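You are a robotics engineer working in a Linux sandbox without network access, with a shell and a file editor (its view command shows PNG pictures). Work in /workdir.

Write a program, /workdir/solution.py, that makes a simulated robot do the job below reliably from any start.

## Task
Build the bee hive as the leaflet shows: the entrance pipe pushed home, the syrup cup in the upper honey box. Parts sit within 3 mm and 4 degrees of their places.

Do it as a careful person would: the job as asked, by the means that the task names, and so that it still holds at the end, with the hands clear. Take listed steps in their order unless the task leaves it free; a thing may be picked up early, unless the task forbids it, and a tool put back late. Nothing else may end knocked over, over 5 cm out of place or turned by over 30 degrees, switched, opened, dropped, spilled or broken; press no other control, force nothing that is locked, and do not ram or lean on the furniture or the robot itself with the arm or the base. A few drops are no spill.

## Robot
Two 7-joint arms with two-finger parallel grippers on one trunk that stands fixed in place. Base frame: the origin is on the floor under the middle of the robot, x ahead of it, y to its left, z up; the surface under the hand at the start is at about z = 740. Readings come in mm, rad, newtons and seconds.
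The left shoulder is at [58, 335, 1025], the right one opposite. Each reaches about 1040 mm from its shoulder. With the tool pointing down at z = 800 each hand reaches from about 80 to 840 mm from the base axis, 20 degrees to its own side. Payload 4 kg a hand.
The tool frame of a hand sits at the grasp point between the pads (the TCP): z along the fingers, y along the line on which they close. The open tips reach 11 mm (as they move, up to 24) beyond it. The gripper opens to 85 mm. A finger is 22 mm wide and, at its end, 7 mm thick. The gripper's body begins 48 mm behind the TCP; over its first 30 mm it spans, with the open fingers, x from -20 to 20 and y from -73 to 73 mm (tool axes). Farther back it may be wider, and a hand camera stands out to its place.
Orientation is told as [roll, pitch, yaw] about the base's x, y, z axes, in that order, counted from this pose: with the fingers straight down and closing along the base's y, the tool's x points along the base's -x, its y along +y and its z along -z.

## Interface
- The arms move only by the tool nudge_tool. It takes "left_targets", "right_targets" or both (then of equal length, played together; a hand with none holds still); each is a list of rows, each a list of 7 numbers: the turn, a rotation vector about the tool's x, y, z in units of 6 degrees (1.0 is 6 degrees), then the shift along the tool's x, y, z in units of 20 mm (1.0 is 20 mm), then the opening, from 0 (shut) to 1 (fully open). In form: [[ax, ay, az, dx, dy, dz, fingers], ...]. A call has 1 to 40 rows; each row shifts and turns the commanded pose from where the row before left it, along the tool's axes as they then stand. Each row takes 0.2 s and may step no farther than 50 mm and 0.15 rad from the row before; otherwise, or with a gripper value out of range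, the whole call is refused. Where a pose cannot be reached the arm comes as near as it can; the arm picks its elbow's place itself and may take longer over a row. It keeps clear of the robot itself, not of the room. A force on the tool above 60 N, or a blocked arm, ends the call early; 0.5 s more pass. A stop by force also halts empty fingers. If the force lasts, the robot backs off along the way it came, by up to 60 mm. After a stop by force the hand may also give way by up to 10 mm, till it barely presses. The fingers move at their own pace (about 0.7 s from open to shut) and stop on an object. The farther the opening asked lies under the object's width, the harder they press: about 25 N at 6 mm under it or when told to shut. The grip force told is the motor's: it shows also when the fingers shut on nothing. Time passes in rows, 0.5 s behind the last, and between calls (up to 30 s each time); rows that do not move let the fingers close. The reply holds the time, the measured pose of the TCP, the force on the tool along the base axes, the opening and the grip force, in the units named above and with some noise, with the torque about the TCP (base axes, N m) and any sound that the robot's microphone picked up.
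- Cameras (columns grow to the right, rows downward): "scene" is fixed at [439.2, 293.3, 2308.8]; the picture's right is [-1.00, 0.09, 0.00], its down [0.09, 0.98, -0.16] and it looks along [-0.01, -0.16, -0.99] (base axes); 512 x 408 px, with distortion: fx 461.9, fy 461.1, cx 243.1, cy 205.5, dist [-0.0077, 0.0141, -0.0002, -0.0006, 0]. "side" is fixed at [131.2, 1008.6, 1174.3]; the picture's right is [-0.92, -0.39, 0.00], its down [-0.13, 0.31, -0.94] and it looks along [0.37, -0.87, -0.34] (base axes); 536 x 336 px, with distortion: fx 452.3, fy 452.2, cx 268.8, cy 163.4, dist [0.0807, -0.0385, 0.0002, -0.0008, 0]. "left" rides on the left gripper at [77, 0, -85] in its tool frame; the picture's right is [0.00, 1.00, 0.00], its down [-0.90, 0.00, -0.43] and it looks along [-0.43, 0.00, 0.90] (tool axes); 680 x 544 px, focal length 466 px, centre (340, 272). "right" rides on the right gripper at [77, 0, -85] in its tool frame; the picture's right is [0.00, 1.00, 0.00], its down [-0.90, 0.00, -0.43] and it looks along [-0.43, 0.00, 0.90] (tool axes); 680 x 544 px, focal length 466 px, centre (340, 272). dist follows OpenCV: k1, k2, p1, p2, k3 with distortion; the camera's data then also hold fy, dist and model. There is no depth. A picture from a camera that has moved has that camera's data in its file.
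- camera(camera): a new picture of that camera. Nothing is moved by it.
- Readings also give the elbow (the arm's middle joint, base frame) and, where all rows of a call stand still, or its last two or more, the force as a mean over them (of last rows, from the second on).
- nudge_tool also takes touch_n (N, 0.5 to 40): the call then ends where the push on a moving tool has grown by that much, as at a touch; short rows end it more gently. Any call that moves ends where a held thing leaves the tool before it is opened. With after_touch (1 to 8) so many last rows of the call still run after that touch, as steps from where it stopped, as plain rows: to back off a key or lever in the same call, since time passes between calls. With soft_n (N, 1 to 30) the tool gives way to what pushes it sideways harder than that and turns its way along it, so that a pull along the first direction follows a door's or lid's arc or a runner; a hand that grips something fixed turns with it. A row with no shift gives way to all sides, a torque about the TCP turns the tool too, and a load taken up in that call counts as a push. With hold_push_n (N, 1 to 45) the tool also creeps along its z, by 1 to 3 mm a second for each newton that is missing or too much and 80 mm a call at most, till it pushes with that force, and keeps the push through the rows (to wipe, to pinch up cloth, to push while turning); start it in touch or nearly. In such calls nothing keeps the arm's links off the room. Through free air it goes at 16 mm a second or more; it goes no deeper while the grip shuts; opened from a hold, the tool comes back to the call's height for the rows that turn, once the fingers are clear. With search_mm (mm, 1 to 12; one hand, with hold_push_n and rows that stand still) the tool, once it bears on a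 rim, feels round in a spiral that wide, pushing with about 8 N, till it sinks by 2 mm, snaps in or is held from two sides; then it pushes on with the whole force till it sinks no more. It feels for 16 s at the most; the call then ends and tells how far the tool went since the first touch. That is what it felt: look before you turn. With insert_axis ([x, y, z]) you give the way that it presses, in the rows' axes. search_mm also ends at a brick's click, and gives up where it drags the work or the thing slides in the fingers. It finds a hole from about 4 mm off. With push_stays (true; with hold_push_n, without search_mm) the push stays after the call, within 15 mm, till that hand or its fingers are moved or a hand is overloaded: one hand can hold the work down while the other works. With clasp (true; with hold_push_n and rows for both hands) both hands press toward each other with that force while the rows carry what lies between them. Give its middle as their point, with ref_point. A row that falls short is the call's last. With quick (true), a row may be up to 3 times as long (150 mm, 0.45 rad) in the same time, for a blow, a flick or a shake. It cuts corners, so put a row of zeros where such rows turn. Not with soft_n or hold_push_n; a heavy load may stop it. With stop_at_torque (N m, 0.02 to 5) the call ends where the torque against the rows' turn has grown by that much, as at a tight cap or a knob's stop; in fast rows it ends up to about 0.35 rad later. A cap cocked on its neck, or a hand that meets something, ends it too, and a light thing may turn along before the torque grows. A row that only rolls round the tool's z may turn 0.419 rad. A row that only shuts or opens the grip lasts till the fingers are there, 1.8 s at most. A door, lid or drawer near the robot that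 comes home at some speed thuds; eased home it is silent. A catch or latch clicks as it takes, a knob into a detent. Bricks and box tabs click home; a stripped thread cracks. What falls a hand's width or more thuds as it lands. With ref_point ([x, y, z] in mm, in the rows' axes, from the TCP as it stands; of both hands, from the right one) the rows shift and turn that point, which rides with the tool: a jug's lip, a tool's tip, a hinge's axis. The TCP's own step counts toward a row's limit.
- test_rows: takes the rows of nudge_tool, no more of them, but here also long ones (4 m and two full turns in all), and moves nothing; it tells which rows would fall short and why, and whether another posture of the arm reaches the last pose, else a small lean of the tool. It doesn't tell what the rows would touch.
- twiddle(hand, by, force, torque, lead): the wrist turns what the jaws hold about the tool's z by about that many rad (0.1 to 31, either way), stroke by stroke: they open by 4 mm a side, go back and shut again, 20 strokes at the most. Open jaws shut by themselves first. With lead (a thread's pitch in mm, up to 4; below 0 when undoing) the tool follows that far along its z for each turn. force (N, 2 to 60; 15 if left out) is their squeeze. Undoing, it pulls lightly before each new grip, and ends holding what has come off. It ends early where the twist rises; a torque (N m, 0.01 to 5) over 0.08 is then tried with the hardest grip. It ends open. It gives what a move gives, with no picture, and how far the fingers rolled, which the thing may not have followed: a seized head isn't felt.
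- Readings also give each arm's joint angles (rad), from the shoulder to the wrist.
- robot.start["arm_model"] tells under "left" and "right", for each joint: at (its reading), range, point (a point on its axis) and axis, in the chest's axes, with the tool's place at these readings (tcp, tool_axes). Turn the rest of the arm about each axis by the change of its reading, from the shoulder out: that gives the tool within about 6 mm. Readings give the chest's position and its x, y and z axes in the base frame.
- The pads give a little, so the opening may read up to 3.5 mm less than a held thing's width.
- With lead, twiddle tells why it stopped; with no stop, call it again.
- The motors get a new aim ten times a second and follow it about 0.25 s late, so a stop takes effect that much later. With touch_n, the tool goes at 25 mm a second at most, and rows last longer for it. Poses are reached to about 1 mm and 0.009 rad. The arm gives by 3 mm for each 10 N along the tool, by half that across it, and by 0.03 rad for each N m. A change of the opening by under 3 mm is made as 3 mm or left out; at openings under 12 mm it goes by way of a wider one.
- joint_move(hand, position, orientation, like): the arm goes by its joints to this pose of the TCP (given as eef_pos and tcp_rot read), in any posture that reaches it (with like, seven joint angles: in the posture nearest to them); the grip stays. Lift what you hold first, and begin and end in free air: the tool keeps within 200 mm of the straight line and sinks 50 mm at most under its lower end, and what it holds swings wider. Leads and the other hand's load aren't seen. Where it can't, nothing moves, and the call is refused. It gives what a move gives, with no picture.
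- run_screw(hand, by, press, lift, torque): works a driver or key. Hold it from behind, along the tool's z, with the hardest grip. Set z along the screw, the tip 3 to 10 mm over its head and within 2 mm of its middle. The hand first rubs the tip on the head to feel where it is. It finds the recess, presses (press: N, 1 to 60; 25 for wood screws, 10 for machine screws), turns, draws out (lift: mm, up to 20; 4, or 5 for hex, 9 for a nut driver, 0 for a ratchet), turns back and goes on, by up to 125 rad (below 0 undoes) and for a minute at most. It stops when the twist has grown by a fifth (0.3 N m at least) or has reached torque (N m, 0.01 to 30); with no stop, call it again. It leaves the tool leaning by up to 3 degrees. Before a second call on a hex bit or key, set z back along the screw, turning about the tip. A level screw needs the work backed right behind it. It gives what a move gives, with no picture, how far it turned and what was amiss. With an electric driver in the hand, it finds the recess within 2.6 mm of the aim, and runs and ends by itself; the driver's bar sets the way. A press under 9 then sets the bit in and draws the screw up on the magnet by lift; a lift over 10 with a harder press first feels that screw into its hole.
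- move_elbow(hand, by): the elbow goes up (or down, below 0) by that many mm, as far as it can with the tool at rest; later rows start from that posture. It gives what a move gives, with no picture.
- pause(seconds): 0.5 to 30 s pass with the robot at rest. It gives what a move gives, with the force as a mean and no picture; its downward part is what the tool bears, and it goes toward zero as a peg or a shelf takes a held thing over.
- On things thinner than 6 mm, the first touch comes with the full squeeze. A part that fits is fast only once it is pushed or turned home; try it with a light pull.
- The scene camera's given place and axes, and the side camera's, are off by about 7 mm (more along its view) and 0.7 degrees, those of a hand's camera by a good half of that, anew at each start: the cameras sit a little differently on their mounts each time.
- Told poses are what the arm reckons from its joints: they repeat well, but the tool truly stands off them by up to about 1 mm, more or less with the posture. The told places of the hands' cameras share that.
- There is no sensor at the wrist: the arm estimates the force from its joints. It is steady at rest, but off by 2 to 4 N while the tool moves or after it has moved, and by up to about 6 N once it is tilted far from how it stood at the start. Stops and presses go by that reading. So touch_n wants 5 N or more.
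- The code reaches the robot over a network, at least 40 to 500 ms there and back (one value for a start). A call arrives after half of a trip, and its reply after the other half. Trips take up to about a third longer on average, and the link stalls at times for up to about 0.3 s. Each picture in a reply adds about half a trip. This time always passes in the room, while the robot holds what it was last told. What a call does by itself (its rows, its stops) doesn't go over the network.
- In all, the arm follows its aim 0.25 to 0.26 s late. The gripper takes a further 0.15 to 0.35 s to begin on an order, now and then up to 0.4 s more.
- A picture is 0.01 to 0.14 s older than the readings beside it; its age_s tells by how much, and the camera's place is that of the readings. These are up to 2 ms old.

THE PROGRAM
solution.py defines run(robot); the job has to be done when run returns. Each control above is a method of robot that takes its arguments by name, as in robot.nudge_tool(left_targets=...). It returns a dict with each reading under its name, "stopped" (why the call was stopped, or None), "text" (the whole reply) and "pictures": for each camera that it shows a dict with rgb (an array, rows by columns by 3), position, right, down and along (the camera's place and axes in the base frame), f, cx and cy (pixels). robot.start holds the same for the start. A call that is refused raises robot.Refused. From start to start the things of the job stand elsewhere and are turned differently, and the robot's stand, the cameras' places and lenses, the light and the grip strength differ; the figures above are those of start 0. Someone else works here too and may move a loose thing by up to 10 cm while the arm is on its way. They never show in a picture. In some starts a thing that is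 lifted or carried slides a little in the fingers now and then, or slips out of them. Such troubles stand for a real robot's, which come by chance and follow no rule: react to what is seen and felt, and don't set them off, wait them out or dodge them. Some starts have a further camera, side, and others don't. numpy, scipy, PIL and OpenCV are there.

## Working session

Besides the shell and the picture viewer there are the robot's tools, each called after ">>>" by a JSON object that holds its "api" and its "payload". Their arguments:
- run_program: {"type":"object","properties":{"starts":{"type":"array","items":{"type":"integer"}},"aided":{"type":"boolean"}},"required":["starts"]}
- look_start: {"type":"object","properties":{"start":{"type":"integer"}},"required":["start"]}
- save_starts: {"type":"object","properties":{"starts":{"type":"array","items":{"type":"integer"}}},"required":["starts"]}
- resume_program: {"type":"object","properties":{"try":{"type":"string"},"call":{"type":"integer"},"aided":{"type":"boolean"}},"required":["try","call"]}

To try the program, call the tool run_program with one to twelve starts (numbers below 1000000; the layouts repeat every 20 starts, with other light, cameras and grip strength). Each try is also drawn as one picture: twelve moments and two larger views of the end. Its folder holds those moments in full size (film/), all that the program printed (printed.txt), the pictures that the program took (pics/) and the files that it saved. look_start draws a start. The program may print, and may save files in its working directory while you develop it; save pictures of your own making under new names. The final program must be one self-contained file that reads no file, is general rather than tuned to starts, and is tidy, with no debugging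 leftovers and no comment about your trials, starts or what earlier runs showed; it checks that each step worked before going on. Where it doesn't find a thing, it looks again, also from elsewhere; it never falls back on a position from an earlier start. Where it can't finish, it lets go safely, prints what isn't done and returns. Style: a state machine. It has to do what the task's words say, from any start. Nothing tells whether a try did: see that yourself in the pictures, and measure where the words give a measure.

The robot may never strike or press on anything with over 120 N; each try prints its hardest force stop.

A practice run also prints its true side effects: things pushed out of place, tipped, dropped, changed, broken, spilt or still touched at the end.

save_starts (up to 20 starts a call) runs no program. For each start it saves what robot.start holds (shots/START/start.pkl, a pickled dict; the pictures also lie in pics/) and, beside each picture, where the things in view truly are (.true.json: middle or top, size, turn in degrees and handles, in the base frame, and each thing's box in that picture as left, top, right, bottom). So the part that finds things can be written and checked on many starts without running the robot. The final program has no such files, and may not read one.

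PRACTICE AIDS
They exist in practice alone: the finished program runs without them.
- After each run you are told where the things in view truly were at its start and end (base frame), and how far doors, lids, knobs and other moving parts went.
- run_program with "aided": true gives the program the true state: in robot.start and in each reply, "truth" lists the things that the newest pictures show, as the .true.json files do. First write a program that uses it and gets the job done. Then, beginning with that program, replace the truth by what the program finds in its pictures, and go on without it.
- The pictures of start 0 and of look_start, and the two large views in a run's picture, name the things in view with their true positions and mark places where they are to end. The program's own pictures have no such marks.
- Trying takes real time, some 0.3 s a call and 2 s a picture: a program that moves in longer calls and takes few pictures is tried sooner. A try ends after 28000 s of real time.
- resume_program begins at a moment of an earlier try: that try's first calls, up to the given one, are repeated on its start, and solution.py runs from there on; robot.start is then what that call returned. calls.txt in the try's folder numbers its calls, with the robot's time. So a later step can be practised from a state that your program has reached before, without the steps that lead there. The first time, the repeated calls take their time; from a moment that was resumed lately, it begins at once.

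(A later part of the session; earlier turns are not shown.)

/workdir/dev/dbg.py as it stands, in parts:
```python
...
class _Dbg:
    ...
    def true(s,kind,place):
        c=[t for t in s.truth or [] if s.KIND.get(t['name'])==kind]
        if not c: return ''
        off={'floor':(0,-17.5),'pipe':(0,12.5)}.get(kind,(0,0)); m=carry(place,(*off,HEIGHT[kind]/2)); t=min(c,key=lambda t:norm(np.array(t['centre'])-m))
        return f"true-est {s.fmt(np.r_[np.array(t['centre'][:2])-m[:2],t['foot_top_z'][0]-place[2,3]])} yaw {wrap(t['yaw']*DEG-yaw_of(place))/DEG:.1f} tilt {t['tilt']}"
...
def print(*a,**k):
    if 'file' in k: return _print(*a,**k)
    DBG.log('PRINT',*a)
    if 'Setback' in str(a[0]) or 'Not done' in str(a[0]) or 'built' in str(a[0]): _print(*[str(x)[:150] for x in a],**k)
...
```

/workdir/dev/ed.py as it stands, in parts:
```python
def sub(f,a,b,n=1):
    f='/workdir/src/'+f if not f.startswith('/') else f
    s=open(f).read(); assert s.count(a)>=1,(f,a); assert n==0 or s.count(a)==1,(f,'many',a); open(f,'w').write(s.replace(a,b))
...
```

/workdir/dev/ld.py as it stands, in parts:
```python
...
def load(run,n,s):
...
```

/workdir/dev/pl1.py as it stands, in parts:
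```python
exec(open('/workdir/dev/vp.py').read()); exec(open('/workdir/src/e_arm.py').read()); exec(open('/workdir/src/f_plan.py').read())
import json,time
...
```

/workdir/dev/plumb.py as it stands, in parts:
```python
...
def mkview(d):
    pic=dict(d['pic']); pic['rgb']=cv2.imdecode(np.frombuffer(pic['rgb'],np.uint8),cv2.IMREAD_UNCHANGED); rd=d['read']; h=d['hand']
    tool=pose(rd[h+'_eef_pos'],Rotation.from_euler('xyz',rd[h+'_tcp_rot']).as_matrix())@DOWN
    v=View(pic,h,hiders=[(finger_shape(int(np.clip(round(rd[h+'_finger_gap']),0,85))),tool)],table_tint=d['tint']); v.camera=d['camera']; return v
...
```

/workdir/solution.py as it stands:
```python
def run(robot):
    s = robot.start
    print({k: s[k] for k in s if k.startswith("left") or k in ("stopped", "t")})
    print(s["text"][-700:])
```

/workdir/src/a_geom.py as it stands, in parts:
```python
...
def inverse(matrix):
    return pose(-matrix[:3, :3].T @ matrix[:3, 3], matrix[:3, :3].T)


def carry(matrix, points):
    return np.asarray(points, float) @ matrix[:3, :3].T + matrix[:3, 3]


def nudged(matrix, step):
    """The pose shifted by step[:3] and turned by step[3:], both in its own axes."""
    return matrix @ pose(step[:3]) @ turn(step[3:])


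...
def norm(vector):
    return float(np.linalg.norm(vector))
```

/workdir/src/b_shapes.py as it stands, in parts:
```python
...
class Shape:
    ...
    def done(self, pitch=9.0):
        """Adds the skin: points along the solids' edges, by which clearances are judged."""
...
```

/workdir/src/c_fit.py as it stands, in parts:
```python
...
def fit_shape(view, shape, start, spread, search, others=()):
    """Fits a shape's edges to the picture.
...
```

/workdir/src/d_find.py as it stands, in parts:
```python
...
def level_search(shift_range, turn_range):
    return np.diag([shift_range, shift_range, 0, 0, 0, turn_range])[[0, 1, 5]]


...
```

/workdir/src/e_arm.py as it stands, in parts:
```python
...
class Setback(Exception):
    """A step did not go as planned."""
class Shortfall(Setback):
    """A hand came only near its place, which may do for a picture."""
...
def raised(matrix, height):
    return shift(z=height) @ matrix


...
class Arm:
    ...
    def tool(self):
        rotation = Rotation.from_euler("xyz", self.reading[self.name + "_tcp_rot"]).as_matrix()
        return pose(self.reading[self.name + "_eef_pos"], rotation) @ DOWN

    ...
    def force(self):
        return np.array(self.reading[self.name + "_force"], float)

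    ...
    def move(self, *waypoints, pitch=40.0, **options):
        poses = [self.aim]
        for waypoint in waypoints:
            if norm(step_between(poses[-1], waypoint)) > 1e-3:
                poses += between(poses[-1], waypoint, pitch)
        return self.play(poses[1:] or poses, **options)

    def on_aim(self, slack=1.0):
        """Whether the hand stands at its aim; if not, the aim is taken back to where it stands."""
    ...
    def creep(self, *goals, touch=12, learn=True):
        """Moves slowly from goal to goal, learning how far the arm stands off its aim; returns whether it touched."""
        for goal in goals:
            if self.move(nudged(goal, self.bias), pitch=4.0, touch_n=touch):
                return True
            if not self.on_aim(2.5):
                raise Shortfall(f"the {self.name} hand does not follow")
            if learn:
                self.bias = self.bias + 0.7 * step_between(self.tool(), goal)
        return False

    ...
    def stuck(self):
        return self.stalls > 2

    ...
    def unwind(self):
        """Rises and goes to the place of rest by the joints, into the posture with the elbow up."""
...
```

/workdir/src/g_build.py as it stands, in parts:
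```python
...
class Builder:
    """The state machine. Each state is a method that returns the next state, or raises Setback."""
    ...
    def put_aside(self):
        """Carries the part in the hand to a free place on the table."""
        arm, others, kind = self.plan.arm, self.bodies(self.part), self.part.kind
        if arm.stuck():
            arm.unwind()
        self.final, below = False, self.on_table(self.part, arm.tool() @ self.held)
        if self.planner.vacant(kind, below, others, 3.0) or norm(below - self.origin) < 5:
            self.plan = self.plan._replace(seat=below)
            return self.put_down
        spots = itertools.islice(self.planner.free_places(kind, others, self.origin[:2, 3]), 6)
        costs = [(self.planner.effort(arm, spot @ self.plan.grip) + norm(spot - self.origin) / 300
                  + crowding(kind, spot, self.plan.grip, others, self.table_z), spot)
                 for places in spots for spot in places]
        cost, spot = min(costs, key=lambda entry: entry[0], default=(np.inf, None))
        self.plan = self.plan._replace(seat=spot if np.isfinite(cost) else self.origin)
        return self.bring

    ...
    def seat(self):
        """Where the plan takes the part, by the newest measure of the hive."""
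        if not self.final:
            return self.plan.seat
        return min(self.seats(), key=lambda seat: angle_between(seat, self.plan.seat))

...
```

>>> {"api": "resume_program", "payload": {"try": "047_start60227", "call": 146}}

```text
start 60227: the program ran to its end; ended at 301 s after 0 calls; force stops 0; side effects: hive brood is still touched; picture: runs/048_start60227/film.png
truly, at the start (base frame, mm): hive floor middle [508.0, 141.0, 757.0], turned -85.0 degrees; nest box middle [384.0, 323.0, 771.0], turned 171.0 degrees; brood box middle [589.0, -59.0, 766.0], turned -121.0 degrees; honey box middle [411.0, -52.0, 762.0], turned -178.0 degrees; honey box middle [575.0, 324.0, 762.0], turned -69.0 degrees; syrup cup middle [432.0, 475.0, 752.0], turned -115.0 degrees; inner cover middle [650.0, 591.0, 750.0], turned 63.0 degrees; hive roof middle [581.0, -305.0, 772.0], turned -162.0 degrees; entrance pipe middle [410.0, -250.0, 752.0], turned -13.0 degrees; hive leaflet middle [839.0, 235.0, 873.0], turned -102.0 degrees
truly, at the end (base frame, mm): hive floor middle [513.0, 140.0, 757.0], turned -84.0 degrees; nest box middle [531.0, 142.0, 793.0], turned -84.0 degrees; brood box middle [532.0, 142.0, 838.0], turned -84.0 degrees; honey box middle [411.0, -52.0, 762.0], turned -178.0 degrees; honey box middle [575.0, 324.0, 762.0], turned -69.0 degrees; syrup cup middle [432.0, 475.0, 752.0], turned -115.0 degrees; inner cover middle [650.0, 591.0, 750.0], turned 63.0 degrees; hive roof middle [581.0, -305.0, 772.0], turned -162.0 degrees; entrance pipe middle [467.0, 135.0, 785.0], turned -84.0 degrees; hive leaflet middle [839.0, 235.0, 873.0], turned -102.0 degrees
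{'stopped': None, 't': 300.4, 'left_eef_pos': [524.3, 197.1, 860.2], 'left_tcp_rot': [-0.003, 0.199, -3.042], 'left_force': [-1.4, 2.6, 24.2], 'left_moment': [-0.11, 0.13, -0.17], 'left_finger_gap': 17.9, 'left_grasp_force': 39.0, 'left_joint angles': [-0.031, 0.59, -0.531, 1.84, 0.621, 0.695, -0.963], 'left_elbow': [290.9, 344.0, 1375.9], "left joints allow a turn about the tool's z of": [4.538, -3.665]}
199, -3.042]
left_force: [-1.4, 2.6, 24.2]
left_moment: [-0.11, 0.13, -0.17]
left_finger_gap: 17.9
left_grasp_force: 39.0
left_joint angles: [-0.031, 0.59, -0.531, 1.84, 0.621, 0.695, -0.963]
left_elbow: [290.9, 344.0, 1375.9]
right_eef_pos: [330.4, -429.7, 1089.6]
right_tcp_rot: [0.002, -0.002, 2.792]
right_force: [0.9, 0.2, 0.7]
right_moment: [-0.17, 0.15, -0.14]
right_finger_gap: 85.2
right_grasp_force: 0.0
right_joint angles: [-0.74, -0.044, -0.361, 1.759, -0.014, 1.428, 0.031]
right_elbow: [41.0, -320.0, 1445.1]
left joints allow a turn about the tool's z of: [4.538, -3.665]
chest position: [-0.4, 0.1, 1024.7]
chest axes: [[1.0, 0.0, 0.0004], [0.0, 1.0, 0.0001], [-0.0004, -0.0001, 1.0]]
```

>>> {"api": "resume_program", "payload": {"try": "047_start60227", "call": 143}}

```text
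start 60227: the program ran to its end; ended at 297 s after 0 calls; force stops 0; side effects: hive brood is still touched; picture: runs/049_start60227/film.png
truly, at the start (base frame, mm): hive floor middle [508.0, 141.0, 757.0], turned -85.0 degrees; nest box middle [384.0, 323.0, 771.0], turned 171.0 degrees; brood box middle [589.0, -59.0, 766.0], turned -121.0 degrees; honey box middle [411.0, -52.0, 762.0], turned -178.0 degrees; honey box middle [575.0, 324.0, 762.0], turned -69.0 degrees; syrup cup middle [432.0, 475.0, 752.0], turned -115.0 degrees; inner cover middle [650.0, 591.0, 750.0], turned 63.0 degrees; hive roof middle [581.0, -305.0, 772.0], turned -162.0 degrees; entrance pipe middle [410.0, -250.0, 752.0], turned -13.0 degrees; hive leaflet middle [839.0, 235.0, 873.0], turned -102.0 degrees
truly, at the end (base frame, mm): hive floor middle [513.0, 140.0, 757.0], turned -84.0 degrees; nest box middle [531.0, 141.0, 793.0], turned -84.0 degrees; brood box middle [531.0, 142.0, 841.0], turned -84.0 degrees; honey box middle [411.0, -52.0, 762.0], turned -178.0 degrees; honey box middle [575.0, 324.0, 762.0], turned -69.0 degrees; syrup cup middle [432.0, 475.0, 752.0], turned -115.0 degrees; inner cover middle [650.0, 591.0, 750.0], turned 63.0 degrees; hive roof middle [581.0, -305.0, 772.0], turned -162.0 degrees; entrance pipe middle [467.0, 135.0, 785.0], turned -84.0 degrees; hive leaflet middle [839.0, 235.0, 873.0], turned -102.0 degrees
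{'stopped': None, 't': 296.7, 'left_eef_pos': [523.8, 196.8, 863.6], 'left_tcp_rot': [-0.002, 0.182, -3.04], 'left_force': [0.9, 1.4, 2.1], 'left_moment': [-0.34, 0.25, -0.35], 'left_finger_gap': 17.9, 'left_grasp_force': 39.0, 'left_joint angles': [-0.047, 0.592, -0.55, 1.822, 0.6, 0.724, -0.942], 'left_elbow': [290.9, 347.0, 1375.9], "left joints allow a turn about the tool's z of": [4.538, -3.665]}
cp_rot: [-0.002, 0.182, -3.04]
left_force: [0.9, 1.4, 2.1]
left_moment: [-0.34, 0.25, -0.35]
left_finger_gap: 17.9
left_grasp_force: 39.0
left_joint angles: [-0.047, 0.592, -0.55, 1.822, 0.6, 0.724, -0.942]
left_elbow: [290.9, 347.0, 1375.9]
right_eef_pos: [330.9, -429.7, 1089.5]
right_tcp_rot: [0.002, -0.004, 2.792]
right_force: [0.8, 0.2, 0.6]
right_moment: [-0.15, 0.12, -0.14]
right_finger_gap: 85.2
right_grasp_force: 0.0
right_joint angles: [-0.74, -0.044, -0.361, 1.759, -0.014, 1.428, 0.031]
right_elbow: [41.0, -320.0, 1445.1]
left joints allow a turn about the tool's z of: [4.538, -3.665]
chest position: [0.0, 0.2, 1024.7]
chest axes: [[1.0, 0.0, 0.0], [0.0, 1.0, 0.0], [0.0, 0.0, 1.0]]
```

>>> {"api": "resume_program", "payload": {"try": "047_start60227", "call": 140}}

```text
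start 60227: the program ran to its end; ended at 292 s after 0 calls; force stops 0; side effects: hive brood is still touched; picture: runs/050_start60227/film.png
truly, at the start (base frame, mm): hive floor middle [508.0, 141.0, 757.0], turned -85.0 degrees; nest box middle [384.0, 323.0, 771.0], turned 171.0 degrees; brood box middle [589.0, -59.0, 766.0], turned -121.0 degrees; honey box middle [411.0, -52.0, 762.0], turned -178.0 degrees; honey box middle [575.0, 324.0, 762.0], turned -69.0 degrees; syrup cup middle [432.0, 475.0, 752.0], turned -115.0 degrees; inner cover middle [650.0, 591.0, 750.0], turned 63.0 degrees; hive roof middle [581.0, -305.0, 772.0], turned -162.0 degrees; entrance pipe middle [410.0, -250.0, 752.0], turned -13.0 degrees; hive leaflet middle [839.0, 235.0, 873.0], turned -102.0 degrees
truly, at the end (base frame, mm): hive floor middle [513.0, 140.0, 757.0], turned -84.0 degrees; nest box middle [531.0, 141.0, 793.0], turned -84.0 degrees; brood box middle [532.0, 141.0, 870.0], turned -85.0 degrees; honey box middle [411.0, -52.0, 762.0], turned -178.0 degrees; honey box middle [575.0, 324.0, 762.0], turned -69.0 degrees; syrup cup middle [432.0, 475.0, 752.0], turned -115.0 degrees; inner cover middle [650.0, 591.0, 750.0], turned 63.0 degrees; hive roof middle [581.0, -305.0, 772.0], turned -162.0 degrees; entrance pipe middle [467.0, 135.0, 785.0], turned -84.0 degrees; hive leaflet middle [839.0, 235.0, 873.0], turned -102.0 degrees
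{'stopped': None, 't': 292.2, 'left_eef_pos': [523.6, 196.2, 887.7], 'left_tcp_rot': [0.004, 0.185, -3.046], 'left_force': [0.2, 0.9, -1.6], 'left_moment': [0.08, -0.08, -0.14], 'left_finger_gap': 17.9, 'left_grasp_force': 39.0, 'left_joint angles': [-0.079, 0.555, -0.592, 1.796, 0.565, 0.78, -0.901], 'left_elbow': [277.9, 354.0, 1383.9], "left joints allow a turn about the tool's z of": [4.538, -3.665]}
rot: [0.004, 0.185, -3.046]
left_force: [0.2, 0.9, -1.6]
left_moment: [0.08, -0.08, -0.14]
left_finger_gap: 17.9
left_grasp_force: 39.0
left_joint angles: [-0.079, 0.555, -0.592, 1.796, 0.565, 0.78, -0.901]
left_elbow: [277.9, 354.0, 1383.9]
right_eef_pos: [330.9, -429.7, 1089.5]
right_tcp_rot: [0.002, -0.004, 2.792]
right_force: [0.8, 0.2, 0.7]
right_moment: [-0.16, 0.13, -0.15]
right_finger_gap: 85.2
right_grasp_force: 0.0
right_joint angles: [-0.74, -0.044, -0.361, 1.759, -0.014, 1.428, 0.031]
right_elbow: [41.0, -320.0, 1445.1]
left joints allow a turn about the tool's z of: [4.538, -3.665]
chest position: [0.0, 0.2, 1024.7]
chest axes: [[1.0, 0.0, 0.0], [0.0, 1.0, 0.0], [0.0, 0.0, 1.0]]
```

```bash
cd /workdir && export OMP_NUM_THREADS=1 && python3 - <<'E'
exec(open('dev/ed.py').read())
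sub('e_arm.py','''        for goal in goals:
            if self.move(nudged(goal, self.bias), pitch=4.0, touch_n=touch):
                return True
            if not self.on_aim(2.5):
                raise Shortfall(f"the {self.name} hand does not follow")
            if learn:
                self.bias''','''        free_force = self.force()
        for goal in goals:
            stopped = self.move(nudged(goal, self.bias), pitch=4.0, touch_n=touch)
            if stopped or norm(self.force() - free_force) > touch + 3:
                return True
            if learn:
                if not self.on_aim(2.5):
                    raise Shortfall(f"the {self.name} hand does not follow")
                self.bias''')
sub('g_build.py','''        if arm.stuck():
            arm.unwind()
        self.final, below''','''        if self.final and norm((arm.tool() @ self.held - self.seat())[:3, 3]) < 25:
            arm.move(raised(arm.tool(), 30), pitch=7.0)     # straight off the pegs
        if arm.stuck():
            arm.unwind()
        self.final, below''')
E
grep -n "PIPE_RUN\s*=\|PIPE_TIP\s*=\|HOVER\s*=\|PIPE_RUN,\|PIPE_TIP,\|HOVER,.*=" src/*.py | head; sed -n '/^def droppy/,$p' dev/dbg.py | head -120; cat build.py
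```

```text
src/a_geom.py:33:ENTRANCE_Z, PIPE_TIP = 23.5, 36.0
src/b_shapes.py:170:    for y, radius, count in ((PIPE_TIP, 5.0, 12), (10.85, 6.95, 12), (-10.85, 4.0, 16)):
src/f_plan.py:8:PIPE_RUN = 33.0             # from where the pipe hangs before the hole to where it is home
src/f_plan.py:9:HOVER = 45.0
def droppy(kinds,far=55):
    _bring=Builder.bring; done=[]
    def bring(self):
        if not self.final or self.part in done or self.part.kind not in kinds: return _bring(self)
        done.append(self.part); arm=self.plan.arm
        rng=np.random.default_rng(int(abs(self.arms[0].shoulder[0]*1000+self.built[0].place[0,3]))+len(self.built))
        a=arm.aim; goal=self.tool_for(raised(self.entry(),HOVER)); self.travel(arm,goal)
        d=rng.uniform(0,{'nest':120,'pipe':30}.get(self.part.kind,far)); goal=shift(*d*unit((a-goal)[:2,3]))@goal
        arm.go(goal); DBG.log('PRINT DROP',self.part.kind,round(d)); arm.set_fingers(GRIPS[self.part.kind].width+6)
        raise Setback(f'(dbg) dropped {self.part.kind} {d:.0f}')
    Builder.bring=bring
def tumble():
    global STEPS,STOP_AT
    STEPS=("floor","honey","cup","nest","pipe","brood","honey","cover","roof"); STOP_AT='cup'
    _bring=Builder.bring; done=[]
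    def bring(self):
        if done or self.part.kind!='cup': return _bring(self)
        done.append(1); arm=self.plan.arm
        rng=np.random.default_rng(int(abs(self.arms[0].shoulder[0]*1000+self.built[0].place[0,3])))
        h=split(arm.aim)[0]; at=(arm.aim@self.held)[:3,3]+rng.uniform(10,50)*Z
        t=min((tool_pose(at+20*Z,h+k*np.pi/4,rng.uniform(45,70)*DEG) for k in range(8)),key=lambda t:arm.strain(t)+rng.uniform(0,0.2)+9*(not clear(carry(t,hand_skin(50)),self.bodies(),10)))
        self.travel(arm,t); DBG.log('PRINT DROP'); arm.set_fingers(44)
        raise Setback('(dbg) dropped cup')
    Builder.bring=bring
def hem(kind='pipe'):
    """Lays the small part tight along the hive first."""
    global STEPS,STOP_AT
    STOP_AT=kind
    if kind=='cup': STEPS=("floor","honey","cup","nest","pipe","brood","honey","cover","roof")
    _mp=Builder.make_plan; _dr=Planner.drag; DBG.stage=0
    def mp(self,arm=None):
        if self.part.kind!=kind or DBG.stage==2: return _mp(self,arm)
        others=self.bodies(self.part); F=self.built[0].place
        if DBG.stage==1 and norm((self.part.place-DBG.spot)[:3,3])<8:
            def dr(pl,k,place,oth):
                Planner.drag=_dr; DBG.stage=2; way=DBG.way; top=middle_of(k,place)+12*Z; h=np.arctan2(way[1],way[0])
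                c=[(pl.effort(a,tool_pose(top-DBG.off*unit(way),h+q)@shift(z=-finger_reach(0))),a,tool_pose(top-DBG.off*unit(way),h+q)@shift(z=-finger_reach(0))) for a in pl.arms for q in (0,np.pi)]
                _,a,t=min(c,key=lambda x:x[0]); self.drags-=1
                return Plan(0,a,inverse(place)@t,inverse(place)@t,shift(*way)@place,None)
            Planner.drag=dr; return False
        rng=np.random.default_rng(int(abs(self.arms[0].shoulder[0]*1000+round(F[0,3],-2))))
        for _ in range(200):
            side=rng.choice([0,1,3]); T=F@turn(side*QUARTER*Z); d=100.2 if side==2 else 65
            spot=T@shift(rng.uniform(-40,40),d+85,0)@turn(rng.choice([-1,1])*QUARTER*Z); spot[2,3]=self.table_z
            if not self.planner.vacant(kind,spot,others,10): continue
            plan=self.planner.plan(kind,self.part.place,[spot],others,favourite=arm,limit=3)
            if plan: break
        else: DBG.stage=2; print('Setback (dbg): cannot hem'); return _mp(self,arm)
        DBG.stage=1; DBG.spot=spot; DBG.off=0 if side==2 else 8; DBG.way=-T[:3,1]*(71 if kind=="pipe" else 66); DBG.log('PRINT hem side',side)
        self.plan,self.final=plan,False; return True
    Builder.make_plan=mp
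import sys,glob
s=''.join(open(f).read() for f in sorted(glob.glob('/workdir/src/*.py')))
if len(sys.argv)>1 and sys.argv[1]=='final':
    s=''.join(l for l in s.splitlines(True) if not l.rstrip().endswith('#dbg'))
else:
    s+=open('/workdir/dev/dbg.py').read()+''.join(a+'\n' for a in sys.argv[1:])
open('/workdir/solution.py','w').write(s); compile(s,'solution.py','exec'); print(len(s.splitlines()),'lines')
```

```bash
cd /workdir && export OMP_NUM_THREADS=1 && cat >> dev/dbg.py <<'E'
def balk():
    """Gives a seated part up once, while it is still held."""
    _rel=Builder.release; done=[]
    def release(self):
        if not self.final or self.part in done or self.part.kind=='pipe': return _rel(self)
        done.append(self.part); raise Setback('(dbg) balk '+self.part.kind)
    Builder.release=release
E
python3 build.py "balk()"
```

```text
2186 lines
```

>>> {"api": "run_program", "payload": {"starts": [7,10,3], "aided": true}}

```text
start 7: the program ran to its end; ended at 1123 s after 632 calls; force stops 0; side effects: none; picture: runs/051_start7/film.png
truly, at the start (base frame, mm): hive floor middle [508.0, 141.0, 757.0], turned -85.0 degrees; nest box middle [384.0, 323.0, 771.0], turned 171.0 degrees; brood box middle [589.0, -59.0, 766.0], turned -121.0 degrees; honey box middle [411.0, -52.0, 762.0], turned -178.0 degrees; honey box middle [575.0, 324.0, 762.0], turned -69.0 degrees; syrup cup middle [432.0, 475.0, 752.0], turned -115.0 degrees; inner cover middle [650.0, 591.0, 750.0], turned 63.0 degrees; hive roof middle [581.0, -305.0, 772.0], turned -162.0 degrees; entrance pipe middle [410.0, -250.0, 752.0], turned -13.0 degrees
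truly, at the end (base frame, mm): hive floor middle [512.0, 143.0, 757.0], turned -85.0 degrees; nest box middle [528.0, 145.0, 793.0], turned -85.0 degrees; brood box middle [528.0, 145.0, 838.0], turned -85.0 degrees; honey box middle [528.0, 144.0, 906.0], turned -85.0 degrees; honey box middle [528.0, 144.0, 874.0], turned -85.0 degrees; syrup cup middle [529.0, 144.0, 900.0], turned 179.0 degrees; inner cover middle [528.0, 144.0, 926.0], turned -85.0 degrees; hive roof middle [528.0, 145.0, 952.0], turned 95.0 degrees; entrance pipe middle [464.0, 140.0, 785.0], turned -85.0 degrees
Setback: (dbg) balk nest
Setback: (dbg) balk brood
Setback: (dbg) balk honey
Setback: (dbg) balk honey
Setback: (dbg) balk cup
Setback: the left hand was stopped: stopped in row 22 (left hand): the held thing left the tool; the commanded pose is now the measured one
Setback: (dbg) balk cover
Setback: the right hand was stopped: stopped in row 23 (right hand): the held thing left the tool; the commanded pose is now the measured one
Setback: the right hand was stopped: stopped in row 3 (right hand): the held thing left the tool; the commanded pose is now the measured one
Setback: (dbg) balk roof
Setback: the right hand was stopped: stopped in row 27 (right hand): the held thing left the tool; the commanded pose is now the measured one
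The hive is built.

start 10: the program ran to its end; ended at 1177 s after 580 calls; force stops 0; side effects: none; picture: runs/051_start10/film.png
truly, at the start (base frame, mm): hive floor middle [525.0, -37.0, 757.0], turned -97.0 degrees; nest box middle [509.0, 197.0, 771.0], turned -177.0 degrees; brood box middle [734.0, -81.0, 766.0], turned -92.0 degrees; honey box middle [553.0, -254.0, 762.0], turned -136.0 degrees; honey box middle [711.0, 185.0, 762.0], turned -52.0 degrees; syrup cup middle [444.0, 356.0, 752.0], turned -111.0 degrees; inner cover middle [693.0, 396.0, 750.0], turned -55.0 degrees; hive roof middle [775.0, -459.0, 772.0], turned 161.0 degrees; entrance pipe middle [488.0, -453.0, 752.0], turned 49.0 degrees
truly, at the end (base frame, mm): hive floor middle [529.0, -39.0, 757.0], turned -98.0 degrees; nest box middle [546.0, -41.0, 793.0], turned -98.0 degrees; brood box middle [546.0, -40.0, 838.0], turned -98.0 degrees; honey box middle [545.0, -41.0, 874.0], turned -98.0 degrees; honey box middle [544.0, -40.0, 906.0], turned -98.0 degrees; syrup cup middle [545.0, -40.0, 900.0], turned -51.0 degrees; inner cover middle [544.0, -40.0, 926.0], turned -97.0 degrees; hive roof middle [544.0, -39.0, 952.0], turned 82.0 degrees; entrance pipe middle [482.0, -32.0, 785.0], turned -97.0 degrees
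Setback: (dbg) balk nest
Setback: (dbg) balk brood
Setback: (dbg) balk honey
Setback: (dbg) balk honey
Setback: (dbg) balk cup
Setback: (dbg) balk cover
Setback: (dbg) balk roof
The hive is built.

start 3: the program ran to its end; ended at 1062 s after 617 calls; force stops 0; side effects: none; picture: runs/051_start3/film.png
truly, at the start (base frame, mm): hive floor middle [467.0, 70.0, 757.0], turned 126.0 degrees; nest box middle [399.0, 275.0, 771.0], turned -168.0 degrees; brood box middle [616.0, -162.0, 766.0], turned -61.0 degrees; honey box middle [417.0, -165.0, 762.0], turned 35.0 degrees; honey box middle [579.0, 280.0, 762.0], turned 92.0 degrees; syrup cup middle [367.0, 466.0, 752.0], turned -90.0 degrees; inner cover middle [674.0, 484.0, 750.0], turned 3.0 degrees; hive roof middle [584.0, -378.0, 772.0], turned 165.0 degrees; entrance pipe middle [410.0, -297.0, 752.0], turned -126.0 degrees
truly, at the end (base frame, mm): hive floor middle [465.0, 68.0, 757.0], turned 125.0 degrees; nest box middle [450.0, 58.0, 793.0], turned 125.0 degrees; brood box middle [451.0, 59.0, 838.0], turned 125.0 degrees; honey box middle [450.0, 59.0, 874.0], turned 125.0 degrees; honey box middle [450.0, 59.0, 906.0], turned 125.0 degrees; syrup cup middle [450.0, 59.0, 900.0], turned 154.0 degrees; inner cover middle [450.0, 59.0, 926.0], turned 125.0 degrees; hive roof middle [449.0, 60.0, 952.0], turned 125.0 degrees; entrance pipe middle [504.0, 95.0, 785.0], turned 125.0 degrees
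Setback: (dbg) balk nest
Setback: the right hand was stopped: stopped in row 11 (right hand): the held thing left the tool; the commanded pose is now the measured one
Setback: (dbg) balk brood
Setback: (dbg) balk honey
Setback: (dbg) balk honey
Setback: (dbg) balk cup
Setback: (dbg) balk cover
Setback: (dbg) balk roof
Setback: the right hand was stopped: stopped in row 32 (right hand): the held thing left the tool; the commanded pose is now the measured one
The hive is built.
```

```bash
cd /workdir && export OMP_NUM_THREADS=1 && cat dev/ld.py && cat src/c_fit.py | sed -n 1,189p
```

```text
import sys; A=sys.argv[1:]; sys.argv=['x']
exec(open('/workdir/dev/pl2.py').read().replace("if __name__=='__main__'","if 0"))
print=_p
def load(run,n,s):
    d=pickle.load(open(glob.glob(f'/workdir/runs/{run}/v{n:03d}_*.pkl')[0],'rb'))
    r=R(); r.start=pickle.load(open(f'/workdir/shots/{s}/start.pkl','rb')); b=Builder(r); b.table_z=d['table_z']
    for k,T,cur,built in d['things']:
        p=Part(k,T); (b.leaflet if k=='leaflet' else b.built if built else b.loose).append(p)
        if cur: b.part=p
    d0=pickle.load(open(sorted(glob.glob(f'/workdir/runs/{run}/v*_at_*.pkl'))[0],'rb'))
    b.planner=Planner(b.arms,b.table_z,np.vstack([carry(T,SHAPES[k].skin) for k,T,_,_ in d0['things'] if k!='leaflet'])); b.sight=lambda *a,**k:None
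    return b
# ---------------------------------------------------------------- pictures

# Limits on a colour's tint against the table's: weights of red and of yellow, the sums for "not" and for "fully".
COLOURS = {"cedar": ((1, -0.45, 0.03, 0.08), (1, 0, 0.32, 0.22)),
           "red": ((1, -1.5, 0.25, 0.45), (1, 0, 0.12, 0.25)),
           "orange": ((1, 0, 0.18, 0.3), (1, -1.5, 0.55, 0.35)),
           "blue": ((0, 1, -0.42, -0.55), (1, 0, -0.2, -0.3)),
           "teal": ((1, 0, -0.1, -0.2), (1, -1, -0.06, -0.16)),
           "yellow": ((0, 1, 0.15, 0.3), (1, 0, 0.28, 0.2)),
           "white": ((0, 1, -0.05, -0.1), (1, -1, -0.06, 0.0), (1, 0, 0.01, -0.03))}


class View:
    """A picture with its camera's pose (x right, y down, z along the view)."""

    def __init__(self, picture, hand, mount=np.zeros(6), hiders=(), table_tint=None):
        axes = np.array([picture["right"], picture["down"], picture["along"]], float).T
        self.told = pose(picture["position"], Rotation.from_matrix(axes).as_matrix())
        self.hand, self.camera, self.hiders = hand, nudged(self.told, mount), list(hiders)
        self.focus, self.middle = picture["f"], np.array([picture["cx"], picture["cy"]]) - 0.5
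        rgb = np.asarray(picture["rgb"], np.float32)
        self.size = np.array(rgb.shape[1::-1])
        opponent = np.array([[1 / 3, 1 / 3, 1 / 3], [1.2, -1.2, 0], [0.3, 0.6, -0.9]], np.float32)
        self.channels = cv2.GaussianBlur(rgb, (0, 0), 0.7) @ opponent.T
        self.tints = -np.diff(np.log(cv2.GaussianBlur(rgb, (0, 0), 1.0) + 8), axis=-1)
        self.table_tint = self.wood_tint() if table_tint is None else table_tint

    def wood_tint(self):
        """The commonest brownish tint (log of red over green, and of green over blue)."""
        tints = self.tints[::4, ::4].reshape(-1, 2)
        counts, reds, yellows = np.histogram2d(*tints.T, bins=60, range=((0.05, 0.65), (0.2, 0.8)))
        i, j = np.unravel_index(ndimage.gaussian_filter(counts, 1.5).argmax(), counts.shape)
        return np.array([reds[i], yellows[j]], np.float32) + 0.005

    def colour(self, name):
        """How much each pixel has the named colour, from 0 to 1."""
        red, yellow = np.moveaxis(self.tints - self.table_tint, -1, 0)
        share = np.float32(1)
        for of_red, of_yellow, none, full in COLOURS[name]:
            share = share * np.clip((of_red * red + of_yellow * yellow - none) / (full - none), 0, 1)
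        return share * (self.channels[..., 0] > 45) if name == "white" else share

    def project(self, points):
        local = carry(inverse(self.camera), points)
        return local[..., :2] / np.maximum(local[..., 2:], 1e-3) * self.focus + self.middle

    def shows(self, points, bodies=(), border=3):
        """Which points lie in the picture with none of the (shape, pose) bodies in front."""
        pixels = self.project(points)
        shown = ((pixels >= border) & (pixels < self.size - 1 - border)).all(-1)
        shown[shown] = ~hidden(points[shown], self.camera[:3, 3], list(bodies) + self.hiders)
        return shown


def hidden(points, eye, bodies, skin=0.12):
    """Which points have a solid between them and the eye."""
    blocked = np.zeros(len(points), bool)
    for shape, place in bodies:
        back = inverse(place)
        starts = carry(back, points)
        rays = carry(back, eye) - starts
        for normals, offsets, _ in shape.solids:
            room, slope = offsets - skin - starts @ normals.T, rays @ normals.T
            limit = room / np.where(np.abs(slope) < 1e-9, 1e-9, slope)
            enter = np.where(slope < -1e-9, limit, 0).max(1, initial=0)
            leave = np.where(slope >= -1e-9, limit, 1).min(1, initial=1)
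            blocked |= enter < leave
    return blocked


def sample(image, pixels):
    flat = np.asarray(pixels, np.float32).reshape(pixels.shape[0], -1, 2)
    values = cv2.remap(image, flat, None, cv2.INTER_LINEAR, borderMode=cv2.BORDER_REPLICATE)
    return values.reshape(pixels.shape[:-1] + image.shape[2:])


class Outline:
    """The edge points of a shape that a view should show, and how they move with the shape's pose."""

    def __init__(self, view, shape, place, others=(), keep=None):
        rows = shape.edges
        spine, along, radius, facing = rows[:, :3], rows[:, 3:6], rows[:, 6:7], rows[:, 7:10]
        eye = carry(inverse(place), view.camera[:3, 3])
        across = unit(np.cross(along, eye - spine))
        crease = (radius[:, 0] > 0) & ((np.cross(across, along) * facing).sum(1) > 0.76)
        local = spine + radius * np.where(crease[:, None], facing, across)
        if keep is None:
            keep = ~facing.any(1) | crease | ((np.sign(radius) * across * facing).sum(1) > 0.68)
            keep[keep] = view.shows(carry(place, local[keep]), [(shape, place), *others])
        self.keep, self.local, self.tags, self.soft = keep, local[keep], rows[keep, 10], crease[keep]
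        self.pixels = view.project(carry(place, self.local))
        slopes = np.stack([view.project(carry(place, self.local + 0.1 * axis)) - self.pixels
                           for axis in np.eye(3)], -1) / 0.1
        self.tangents = unit(np.einsum("nij,nj->ni", slopes, along[keep]))
        self.normals = self.tangents[:, ::-1] * (1, -1)
        by_shift = np.einsum("ni,nij->nj", self.normals, slopes)
        self.jacobian = np.hstack([by_shift, np.cross(self.local, by_shift)])
        self.view = view

    def profiles(self, reach):
        """Edge strength across each point, in half pixels from -reach to reach."""
        steps = np.arange(-2 * reach - 1, 2 * reach + 2) / 2
        line = self.pixels[:, None] + steps[:, None] * self.normals[:, None]
        width = np.where(self.tags == PEG, 0.5, 1.5)[:, None, None] * self.tangents[:, None]
        colours = sum(sample(self.view.channels, line + k * width) for k in (-1, 0, 1)) / 3
        level = ndimage.uniform_filter1d(colours[..., 0], 13, axis=1, mode="nearest")[:, 1:-1] + 25
        return np.linalg.norm(colours[:, 2:] - colours[:, :-2], axis=-1) / level

    def trust(self):
        """Low weight for points on a soft crease or with another edge of the shape right beside them."""
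        gaps = self.pixels[None] - self.pixels[:, None]
        sideways = np.abs((gaps * self.normals[:, None]).sum(-1))
        lengthways = np.abs((gaps * self.tangents[:, None]).sum(-1))
        parallel = np.abs(self.tangents @ self.tangents.T) > 0.95
        apart = np.linalg.norm(self.local[None] - self.local[:, None], axis=-1) > 12
        return np.where((parallel & apart & (sideways < 3) & (lengthways < 5)).any(1), 0.15, 1 - 0.6 * self.soft)

    def matches(self, reach):
        """The offset of the best nearby edge from each point, and how clear that edge is (0 to 1)."""
        strength = self.profiles(reach + 1)
        before, here, after = strength[:, :-2], strength[:, 1:-1], strength[:, 2:]
        offsets = (np.arange(here.shape[1]) - (here.shape[1] - 1) / 2) / 2
        worth = np.where((here >= before) & (here > after), here, 0) * np.exp(-(offsets / reach) ** 2)
        best = np.arange(len(worth)), worth.argmax(1)
        bend = np.minimum(before[best] - 2 * here[best] + after[best], -1e-6)
        offset = offsets[best[1]] + np.clip((before[best] - after[best]) / (4 * bend), -0.25, 0.25)
        return offset, np.where(worth[best] > 0, clearness(here[best]), 0)


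def clearness(strength):
    return strength ** 2 / (strength ** 2 + 0.03 ** 2)


class Fit:
    """A shape's pose as fitted to a picture, with the share of its edges that were found."""

    def __init__(self, place, support=0.0, count=0, information=np.zeros((6, 6)), tag_support=(0, 0, 0)):
        self.place, self.support, self.count = place, support, count
        self.information, self.tag_support, self.presence, self.quality = information, tag_support, 0.0, 0.0


def coarse_step(outline, directions):
    """The mix of the given pose steps (each from -1 to 1) that lays the outline on the most edges."""
    moves = outline.jacobian @ directions.T
    spans = np.percentile(np.abs(moves), 90, axis=0)
    reach = int(min(60, np.abs(moves).sum(1).max() + 2))
    coarseness = max(1.5, (np.prod(2 * spans + 1) / 6000) ** (1 / len(spans)))
    worth = clearness(outline.profiles(reach) / 2)
    worth = ndimage.gaussian_filter1d(worth, 0.8 * coarseness, axis=1)
    mixes = np.array(list(itertools.product(
        *[np.linspace(-1, 1, 2 * int(span / coarseness) + 3) for span in spans])), np.float32)
    columns = np.clip(np.rint(2 * (mixes @ moves.T.astype(np.float32) + reach)), 0, 4 * reach).astype(np.int32)
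    scores = worth[np.arange(len(moves)), columns] @ outline.trust()
    return mixes[np.argmax(scores * (1 - 0.02 * (mixes ** 2).sum(1)))] @ directions


def fit_shape(view, shape, start, spread, search, others=()):
    """Fits a shape's edges to the picture.

    spread holds the expected error of the start pose: six rows of pose steps, or six values in axes with z up.
    search holds the steps, in the same axes, over which a coarse search is made first.
    """
    if np.ndim(spread) == 1:
        axes = steps_about(tipping(-tipped(start)))
        spread, search = spread[:, None] * axes, search @ axes
    prior = np.linalg.inv(spread.T @ spread)
    place, outline = start, Outline(view, shape, start, others)
    if len(outline.pixels) < 12:
        return Fit(start)
    place, keep = nudged(place, coarse_step(outline, search)), None
    for reach, fresh in ((4, True), (3, False), (3, False), (2, True), (2, False), (2, False)):
        outline = Outline(view, shape, place, others, None if fresh else keep)
        if len(outline.pixels) < 12:
            return Fit(start)
        if fresh:
            keep, trust = outline.keep, outline.trust()
        offset, clarity = outline.matches(reach)
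        step, anchor = np.zeros(6), prior @ step_between(place, start)
        for _ in range(4):
            miss = offset - outline.jacobian @ step
            weight = trust * clarity / (1 + (miss / (0.3 * reach)) ** 2) ** 2
            information = outline.jacobian.T * weight @ outline.jacobian
            step = np.linalg.solve(information + prior, outline.jacobian.T @ (weight * offset) + anchor)
        place = nudged(place, step)
    found = clarity * np.exp(-0.5 * (miss / 0.8) ** 2)
    by_tag = [found[outline.tags == tag].sum() / max(4, (outline.tags == tag).sum()) for tag in range(3)]
    return Fit(place, np.average(found, weights=trust), len(found), information, by_tag)
```

```bash
cd /workdir && ls runs/*/v*_at_pipe.pkl | cut -d/ -f2 | cut -d_ -f1 | sort | uniq -c; sed -n 60,165p src/b_shapes.py; python3 - <<'E'
import pickle,glob
d=pickle.load(open(sorted(glob.glob('/workdir/runs/051_start10/v*_at_pipe.pkl'))[-1],'rb'))
print(d['truth'][:3])
E
```

```text
      7 011
     61 012
     59 019
     14 024
     98 025
    100 026
    164 027
     32 028
    121 029
    107 030
     97 031
     17 036
     29 037
     95 038
     30 040
     57 041
     22 042
     24 044
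     24 051
                    skin += list(np.linspace(corners[i], corners[j], int(norm(corners[i] - corners[j]) / pitch) + 2))
        self.skin = np.unique(np.round(skin, 1), axis=0)
        self.radius = np.linalg.norm(self.skin, axis=1).max()
        return self


def circle(axis, radius, count):
    """Offsets and tangents of points round an axis."""
    axis = unit(np.array(axis, float))
    first = unit(np.cross(axis, X if abs(axis[0]) < 0.9 else Y))
    angles = (np.arange(count)[:, None] + 0.5) * 2 * np.pi / count
    offsets = np.cos(angles) * first + np.sin(angles) * np.cross(axis, first)
    return radius * offsets, np.cross(axis, offsets)


def square(half, z):
    return np.array([(-half, -half, z), (half, -half, z), (half, half, z), (-half, half, z)], float)


def grid(xs, ys, zs):
    return np.array(list(itertools.product(xs, ys, zs)), float)


def add_pegs(shape, top):
    for x in (-WALL, WALL):
        shape.rod((x, WALL, top), (x, WALL, top + PEG_HEIGHT - 2), 2.7, 6)
        shape.edge((x, WALL, top), (x, WALL, top + PEG_HEIGHT - 3), 3.0, tag=PEG, margin=1.5, count=3)
        shape.round_edge((x, WALL, top + PEG_HEIGHT), Z, 1.8, 6, tag=PEG)


def floor_shape():
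    shape, top = Shape(), HEIGHT["floor"]
    shape.rounded_block((-64.8, 64.8), (-100.2, 64.8), (0, top), 2.7)
    shape.edge_rows = [row for row in shape.edge_rows if row[9] >= 0]       # the lower edges are lost in shadow
    shape.paint("cedar", grid(np.linspace(-52, 52, 6), np.linspace(-88, 44, 7), [top]))
    add_pegs(shape, top)
    return shape.done()


def box_shape(kind, colour):
    shape, top = Shape(), HEIGHT[kind]
    for side in (-1, 1):
        shape.block((-HALF, HALF), (side * INNER, side * HALF), (0, top))
        shape.block((side * INNER, side * HALF), (-HALF, HALF), (0, top))
    for half, z in ((HALF, top), (INNER, top), (HALF, 0)):
        shape.loop(square(half, z))
    for corner in square(HALF, 0):
        shape.edge(corner, corner + top * Z)
    add_pegs(shape, top)
    for side in (turn(k * QUARTER * Z) for k in range(4)):
        shape.paint("cedar", carry(side, grid(np.linspace(-44, 44, 6), [WALL], [top])))
        shape.paint(colour, carry(side, grid((-50, -34, -18, 18, 34, 50), [HALF], (0.35 * top, 0.65 * top))),
                    carry(side, Y))
    if kind == "nest":
        shape.loop(square(INNER, 0))
        for y in (-HALF, -INNER):
            shape.round_edge((0, y, ENTRANCE_Z), Y, 7.35, 12, tag=PEG)
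    elif kind == "brood":
        for side in (-1, 1):
            shape.block((-INNER, INNER), (side * 25, side * INNER), (0, PLATE))
            shape.block((side * 25, side * INNER), (-INNER, INNER), (0, PLATE))
        shape.loop(square(INNER, PLATE))
        shape.loop(square(25.0, PLATE), tag=KEY)
    else:
        shape.block((-INNER, INNER), (-INNER, INNER), (0, PLATE))
        for radius in (17.8, 20.6):
            shape.round_edge((0, 0, RING_HEIGHT), Z, radius, 24, tag=KEY)
    return shape.done()


def cup_shape():
    shape, top = Shape(), HEIGHT["cup"]
    shape.rod((0, 0, 0), (0, 0, top), 16.8, 16)
    shape.edge((0, 0, 0), (0, 0, top), 17.0, count=6)
    for radius, z, tag in ((17.0, top, PLAIN), (14.3, top, PEG), (17.0, 0, PLAIN)):
        shape.round_edge((0, 0, z), Z, radius, 32, tag)
    for radius, z in ((15.6, top), (17.0, 8), (17.0, 16)):
        shape.paint("red", circle(Z, radius, 12)[0] + z * Z)
    return shape.done()


def cover_shape():
    shape = Shape()
    shape.block((-65, 65), (-65, 65), (0, PLATE))
    shape.loop(square(65.0, PLATE))
    for x in (-WALL, WALL):
        shape.round_edge((x, WALL, PLATE), Z, 3.7, 12, tag=PEG)
    shape.rod((0, 0, PLATE), (0, 0, 19.5), 10.4, 16)
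    shape.edge((0, 0, PLATE), (0, 0, 18), 10.7, tag=KEY, count=4)
    shape.round_edge((0, 0, PLATE), Z, 10.7, 20, tag=KEY)
    shape.paint("blue", circle(Z, 5, 12)[0] + 20 * Z)
    return shape.done()


def roof_shape():
    shape = Shape()
    shape.solid([(x, y, z) for y in (-65, 65) for x, z in ((-65, 0), (65, 0), (-65, 20), (65, 20), (0, 45))])
    for flip in (0, np.pi):
        slope = turn(flip * Z) @ shift(z=49.7) @ turn(18.9 * DEG * Y)
        shape.rounded_block((-0.5, 85), (-77.9, 77.9), (-5.8, 0), 0.6, frame=slope)
        shape.paint("red", carry(slope, grid((25, 50, 75), np.linspace(-66, 66, 6), [0])))
    shape.rounded_block((-9, 9), (-70, 70), (40, HEIGHT["roof"]), 2.4)
    return shape.done()


def pipe_shape():
[{'name': 'hive floor', 'centre': [529.0, -39.0, 757.0], 'size': [130.0, 165.0, 35.0], 'yaw': -98.0, 'tilt': 0, 'foot_top_z': [740.0, 775.0]}, {'name': 'nest box', 'centre': [546.0, -41.0, 793.0], 'size': [130.0, 130.0, 63.0], 'yaw': -98.0, 'tilt': 0, 'foot_top_z': [762.0, 825.0]}, {'name': 'brood box', 'centre': [546.0, -40.0, 838.0], 'size': [130.0, 130.0, 53.0], 'yaw': -98.0, 'tilt': 0, 'foot_top_z': [812.0, 865.0]}]
```

```bash
cd /workdir && export OMP_NUM_THREADS=1 && cat > dev/plumb2.py <<'E'
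exec(open('/workdir/dev/plumb.py').read().replace("if __name__=='__main__'","if 0"))
rows=[]
out=A[0]
for run in sorted(sum([glob.glob('/workdir/runs/'+a) for a in A[1:]],[])):
    for f in sorted(glob.glob(run+'/v*_at_pipe.pkl')):
        d=pickle.load(open(f,'rb')); th=d['things']
        st=[(k,T) for k,T,c,b in th if b and k not in SMALL]
        if len(st)<3 or not d['truth']: continue
        v=mkview(d); true=[]
        for k,T in st:
            tt=[t for t in d['truth'] if KIND.get(t['name'])==k and abs(t['foot_top_z'][0]-T[2,3])<6]
            if not tt: true.append([np.nan]*2); continue
            y=tt[0]['yaw']*DEG; true.append(np.array(tt[0]['centre'][:2])+(k=='floor')*17.6*np.array([-np.sin(y),np.cos(y)]))
        ot=[(SHAPES[q],P) for q,P,c,b in th]; N=st[1][1]
        a=fit_shape(v,SHAPES['nest'],N,np.array([5,5,1.5,.003,.003,.1]),level_search(10,.07),[o for o in ot if o[1] is not N])
        ch=a.place@inverse(N); meas=[]; sup=[]
        for k,T in st:
            g=fit_shape(v,SHAPES[k],ch@T,np.array([2,2,.05,3e-4,3e-4,.02]),level_search(3,DEG),[(s,ch@P) for s,P in ot if P is not T])
            meas.append((inverse(ch)@g.place)[:2,3]); sup.append((g.support,g.count))
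        R2=N[:2,:2]
        rows.append(dict(run=run[-11:],f=f[-16:],kinds=[k for k,T in st],true=np.array(true)@R2,chain=np.array([T[:2,3] for k,T in st])@R2,meas=np.array(meas)@R2,sup=np.array(sup),cam=carry(inverse(N),v.camera[:3,3])))
pickle.dump(rows,open(out,'wb')); print(len(rows))
E
(python3 dev/plumb2.py /tmp/p2a.pkl '027_*' '029_*' '051_*' & python3 dev/plumb2.py /tmp/p2b.pkl '030_*' '031_*' '038_*' '028_*'; wait) && cat > /tmp/an.py <<'E'
import pickle,numpy as np
r=pickle.load(open('/tmp/p2a.pkl','rb'))+pickle.load(open('/tmp/p2b.pkl','rb'))
for n in (3,4,5,6,7):
  for ref in (0,1):
    a=[x for x in r if len(x['kinds'])==n and np.isfinite(x['true'][[ref,-1]]).all() and x['sup'][[ref,-1],0].min()>0.5]
    if not a: continue
    t,c,m=[np.array([x[k][-1]-x[k][ref] for x in a]) for k in ('true','chain','meas')]
    print(n,'ref',ref,len(a),'true',t.mean(0).round(2),t.std(0).round(2),'| chain err',(c-t).mean(0).round(2),(c-t).std(0).round(2),'| meas err',(m-t).mean(0).round(2),(m-t).std(0).round(2))
E
python3 /tmp/an.py
```

```text
101
123
3 ref 0 44 true [ 0.01 -0.13] [0.81 0.87] | chain err [-0.11 -0.04] [0.56 0.61] | meas err [-0.08  0.75] [0.68 0.75]
3 ref 1 44 true [ 0.02 -0.21] [0.56 0.61] | chain err [-0.11 -0.36] [0.61 0.5 ] | meas err [-0.03  0.28] [0.62 0.77]
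4 ref 0 47 true [ 0.2  -0.11] [0.74 0.98] | chain err [-0.16  0.02] [0.71 0.78] | meas err [-0.29  0.22] [0.78 1.29]
4 ref 1 47 true [ 0.14 -0.19] [0.81 0.77] | chain err [-0.1  -0.31] [0.81 0.62] | meas err [-0.1  -0.26] [0.81 1.14]
5 ref 0 31 true [ 0.14 -0.07] [0.91 0.76] | chain err [-0.09  0.08] [0.7 0.6] | meas err [-0.27  0.4 ] [0.87 1.73]
5 ref 1 31 true [ 0.02 -0.08] [0.71 0.57] | chain err [-0.02 -0.3 ] [0.73 0.55] | meas err [-0.17 -0.11] [1.03 1.47]
6 ref 0 25 true [ 0.46 -0.18] [0.77 0.77] | chain err [-0.32  0.05] [0.63 0.63] | meas err [-0.65  1.34] [1.25 1.51]
6 ref 1 25 true [ 0.36 -0.28] [0.79 0.76] | chain err [-0.22 -0.26] [0.62 0.64] | meas err [-0.31  0.79] [1.09 1.41]
7 ref 0 11 true [0.02 0.23] [1.38 0.71] | chain err [-0.02  0.02] [0.89 0.69] | meas err [0.27 0.62] [0.75 0.98]
7 ref 1 11 true [0.07 0.17] [1.19 0.91] | chain err [-0.21 -0.32] [0.54 0.83] | meas err [0.27 0.28] [0.9  0.94]
```

```bash
cd /workdir && export OMP_NUM_THREADS=1 && python3 build.py final && awk 'length>120' solution.py; python3 /tmp/unused.py; grep -n "DBG\|dbg\|open(\|pickle\|truth" solution.py; python3 -c "import solution"; cp solution.py dev/final_052.py
```

```text
2037 lines
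attrs never read {'data'}
```

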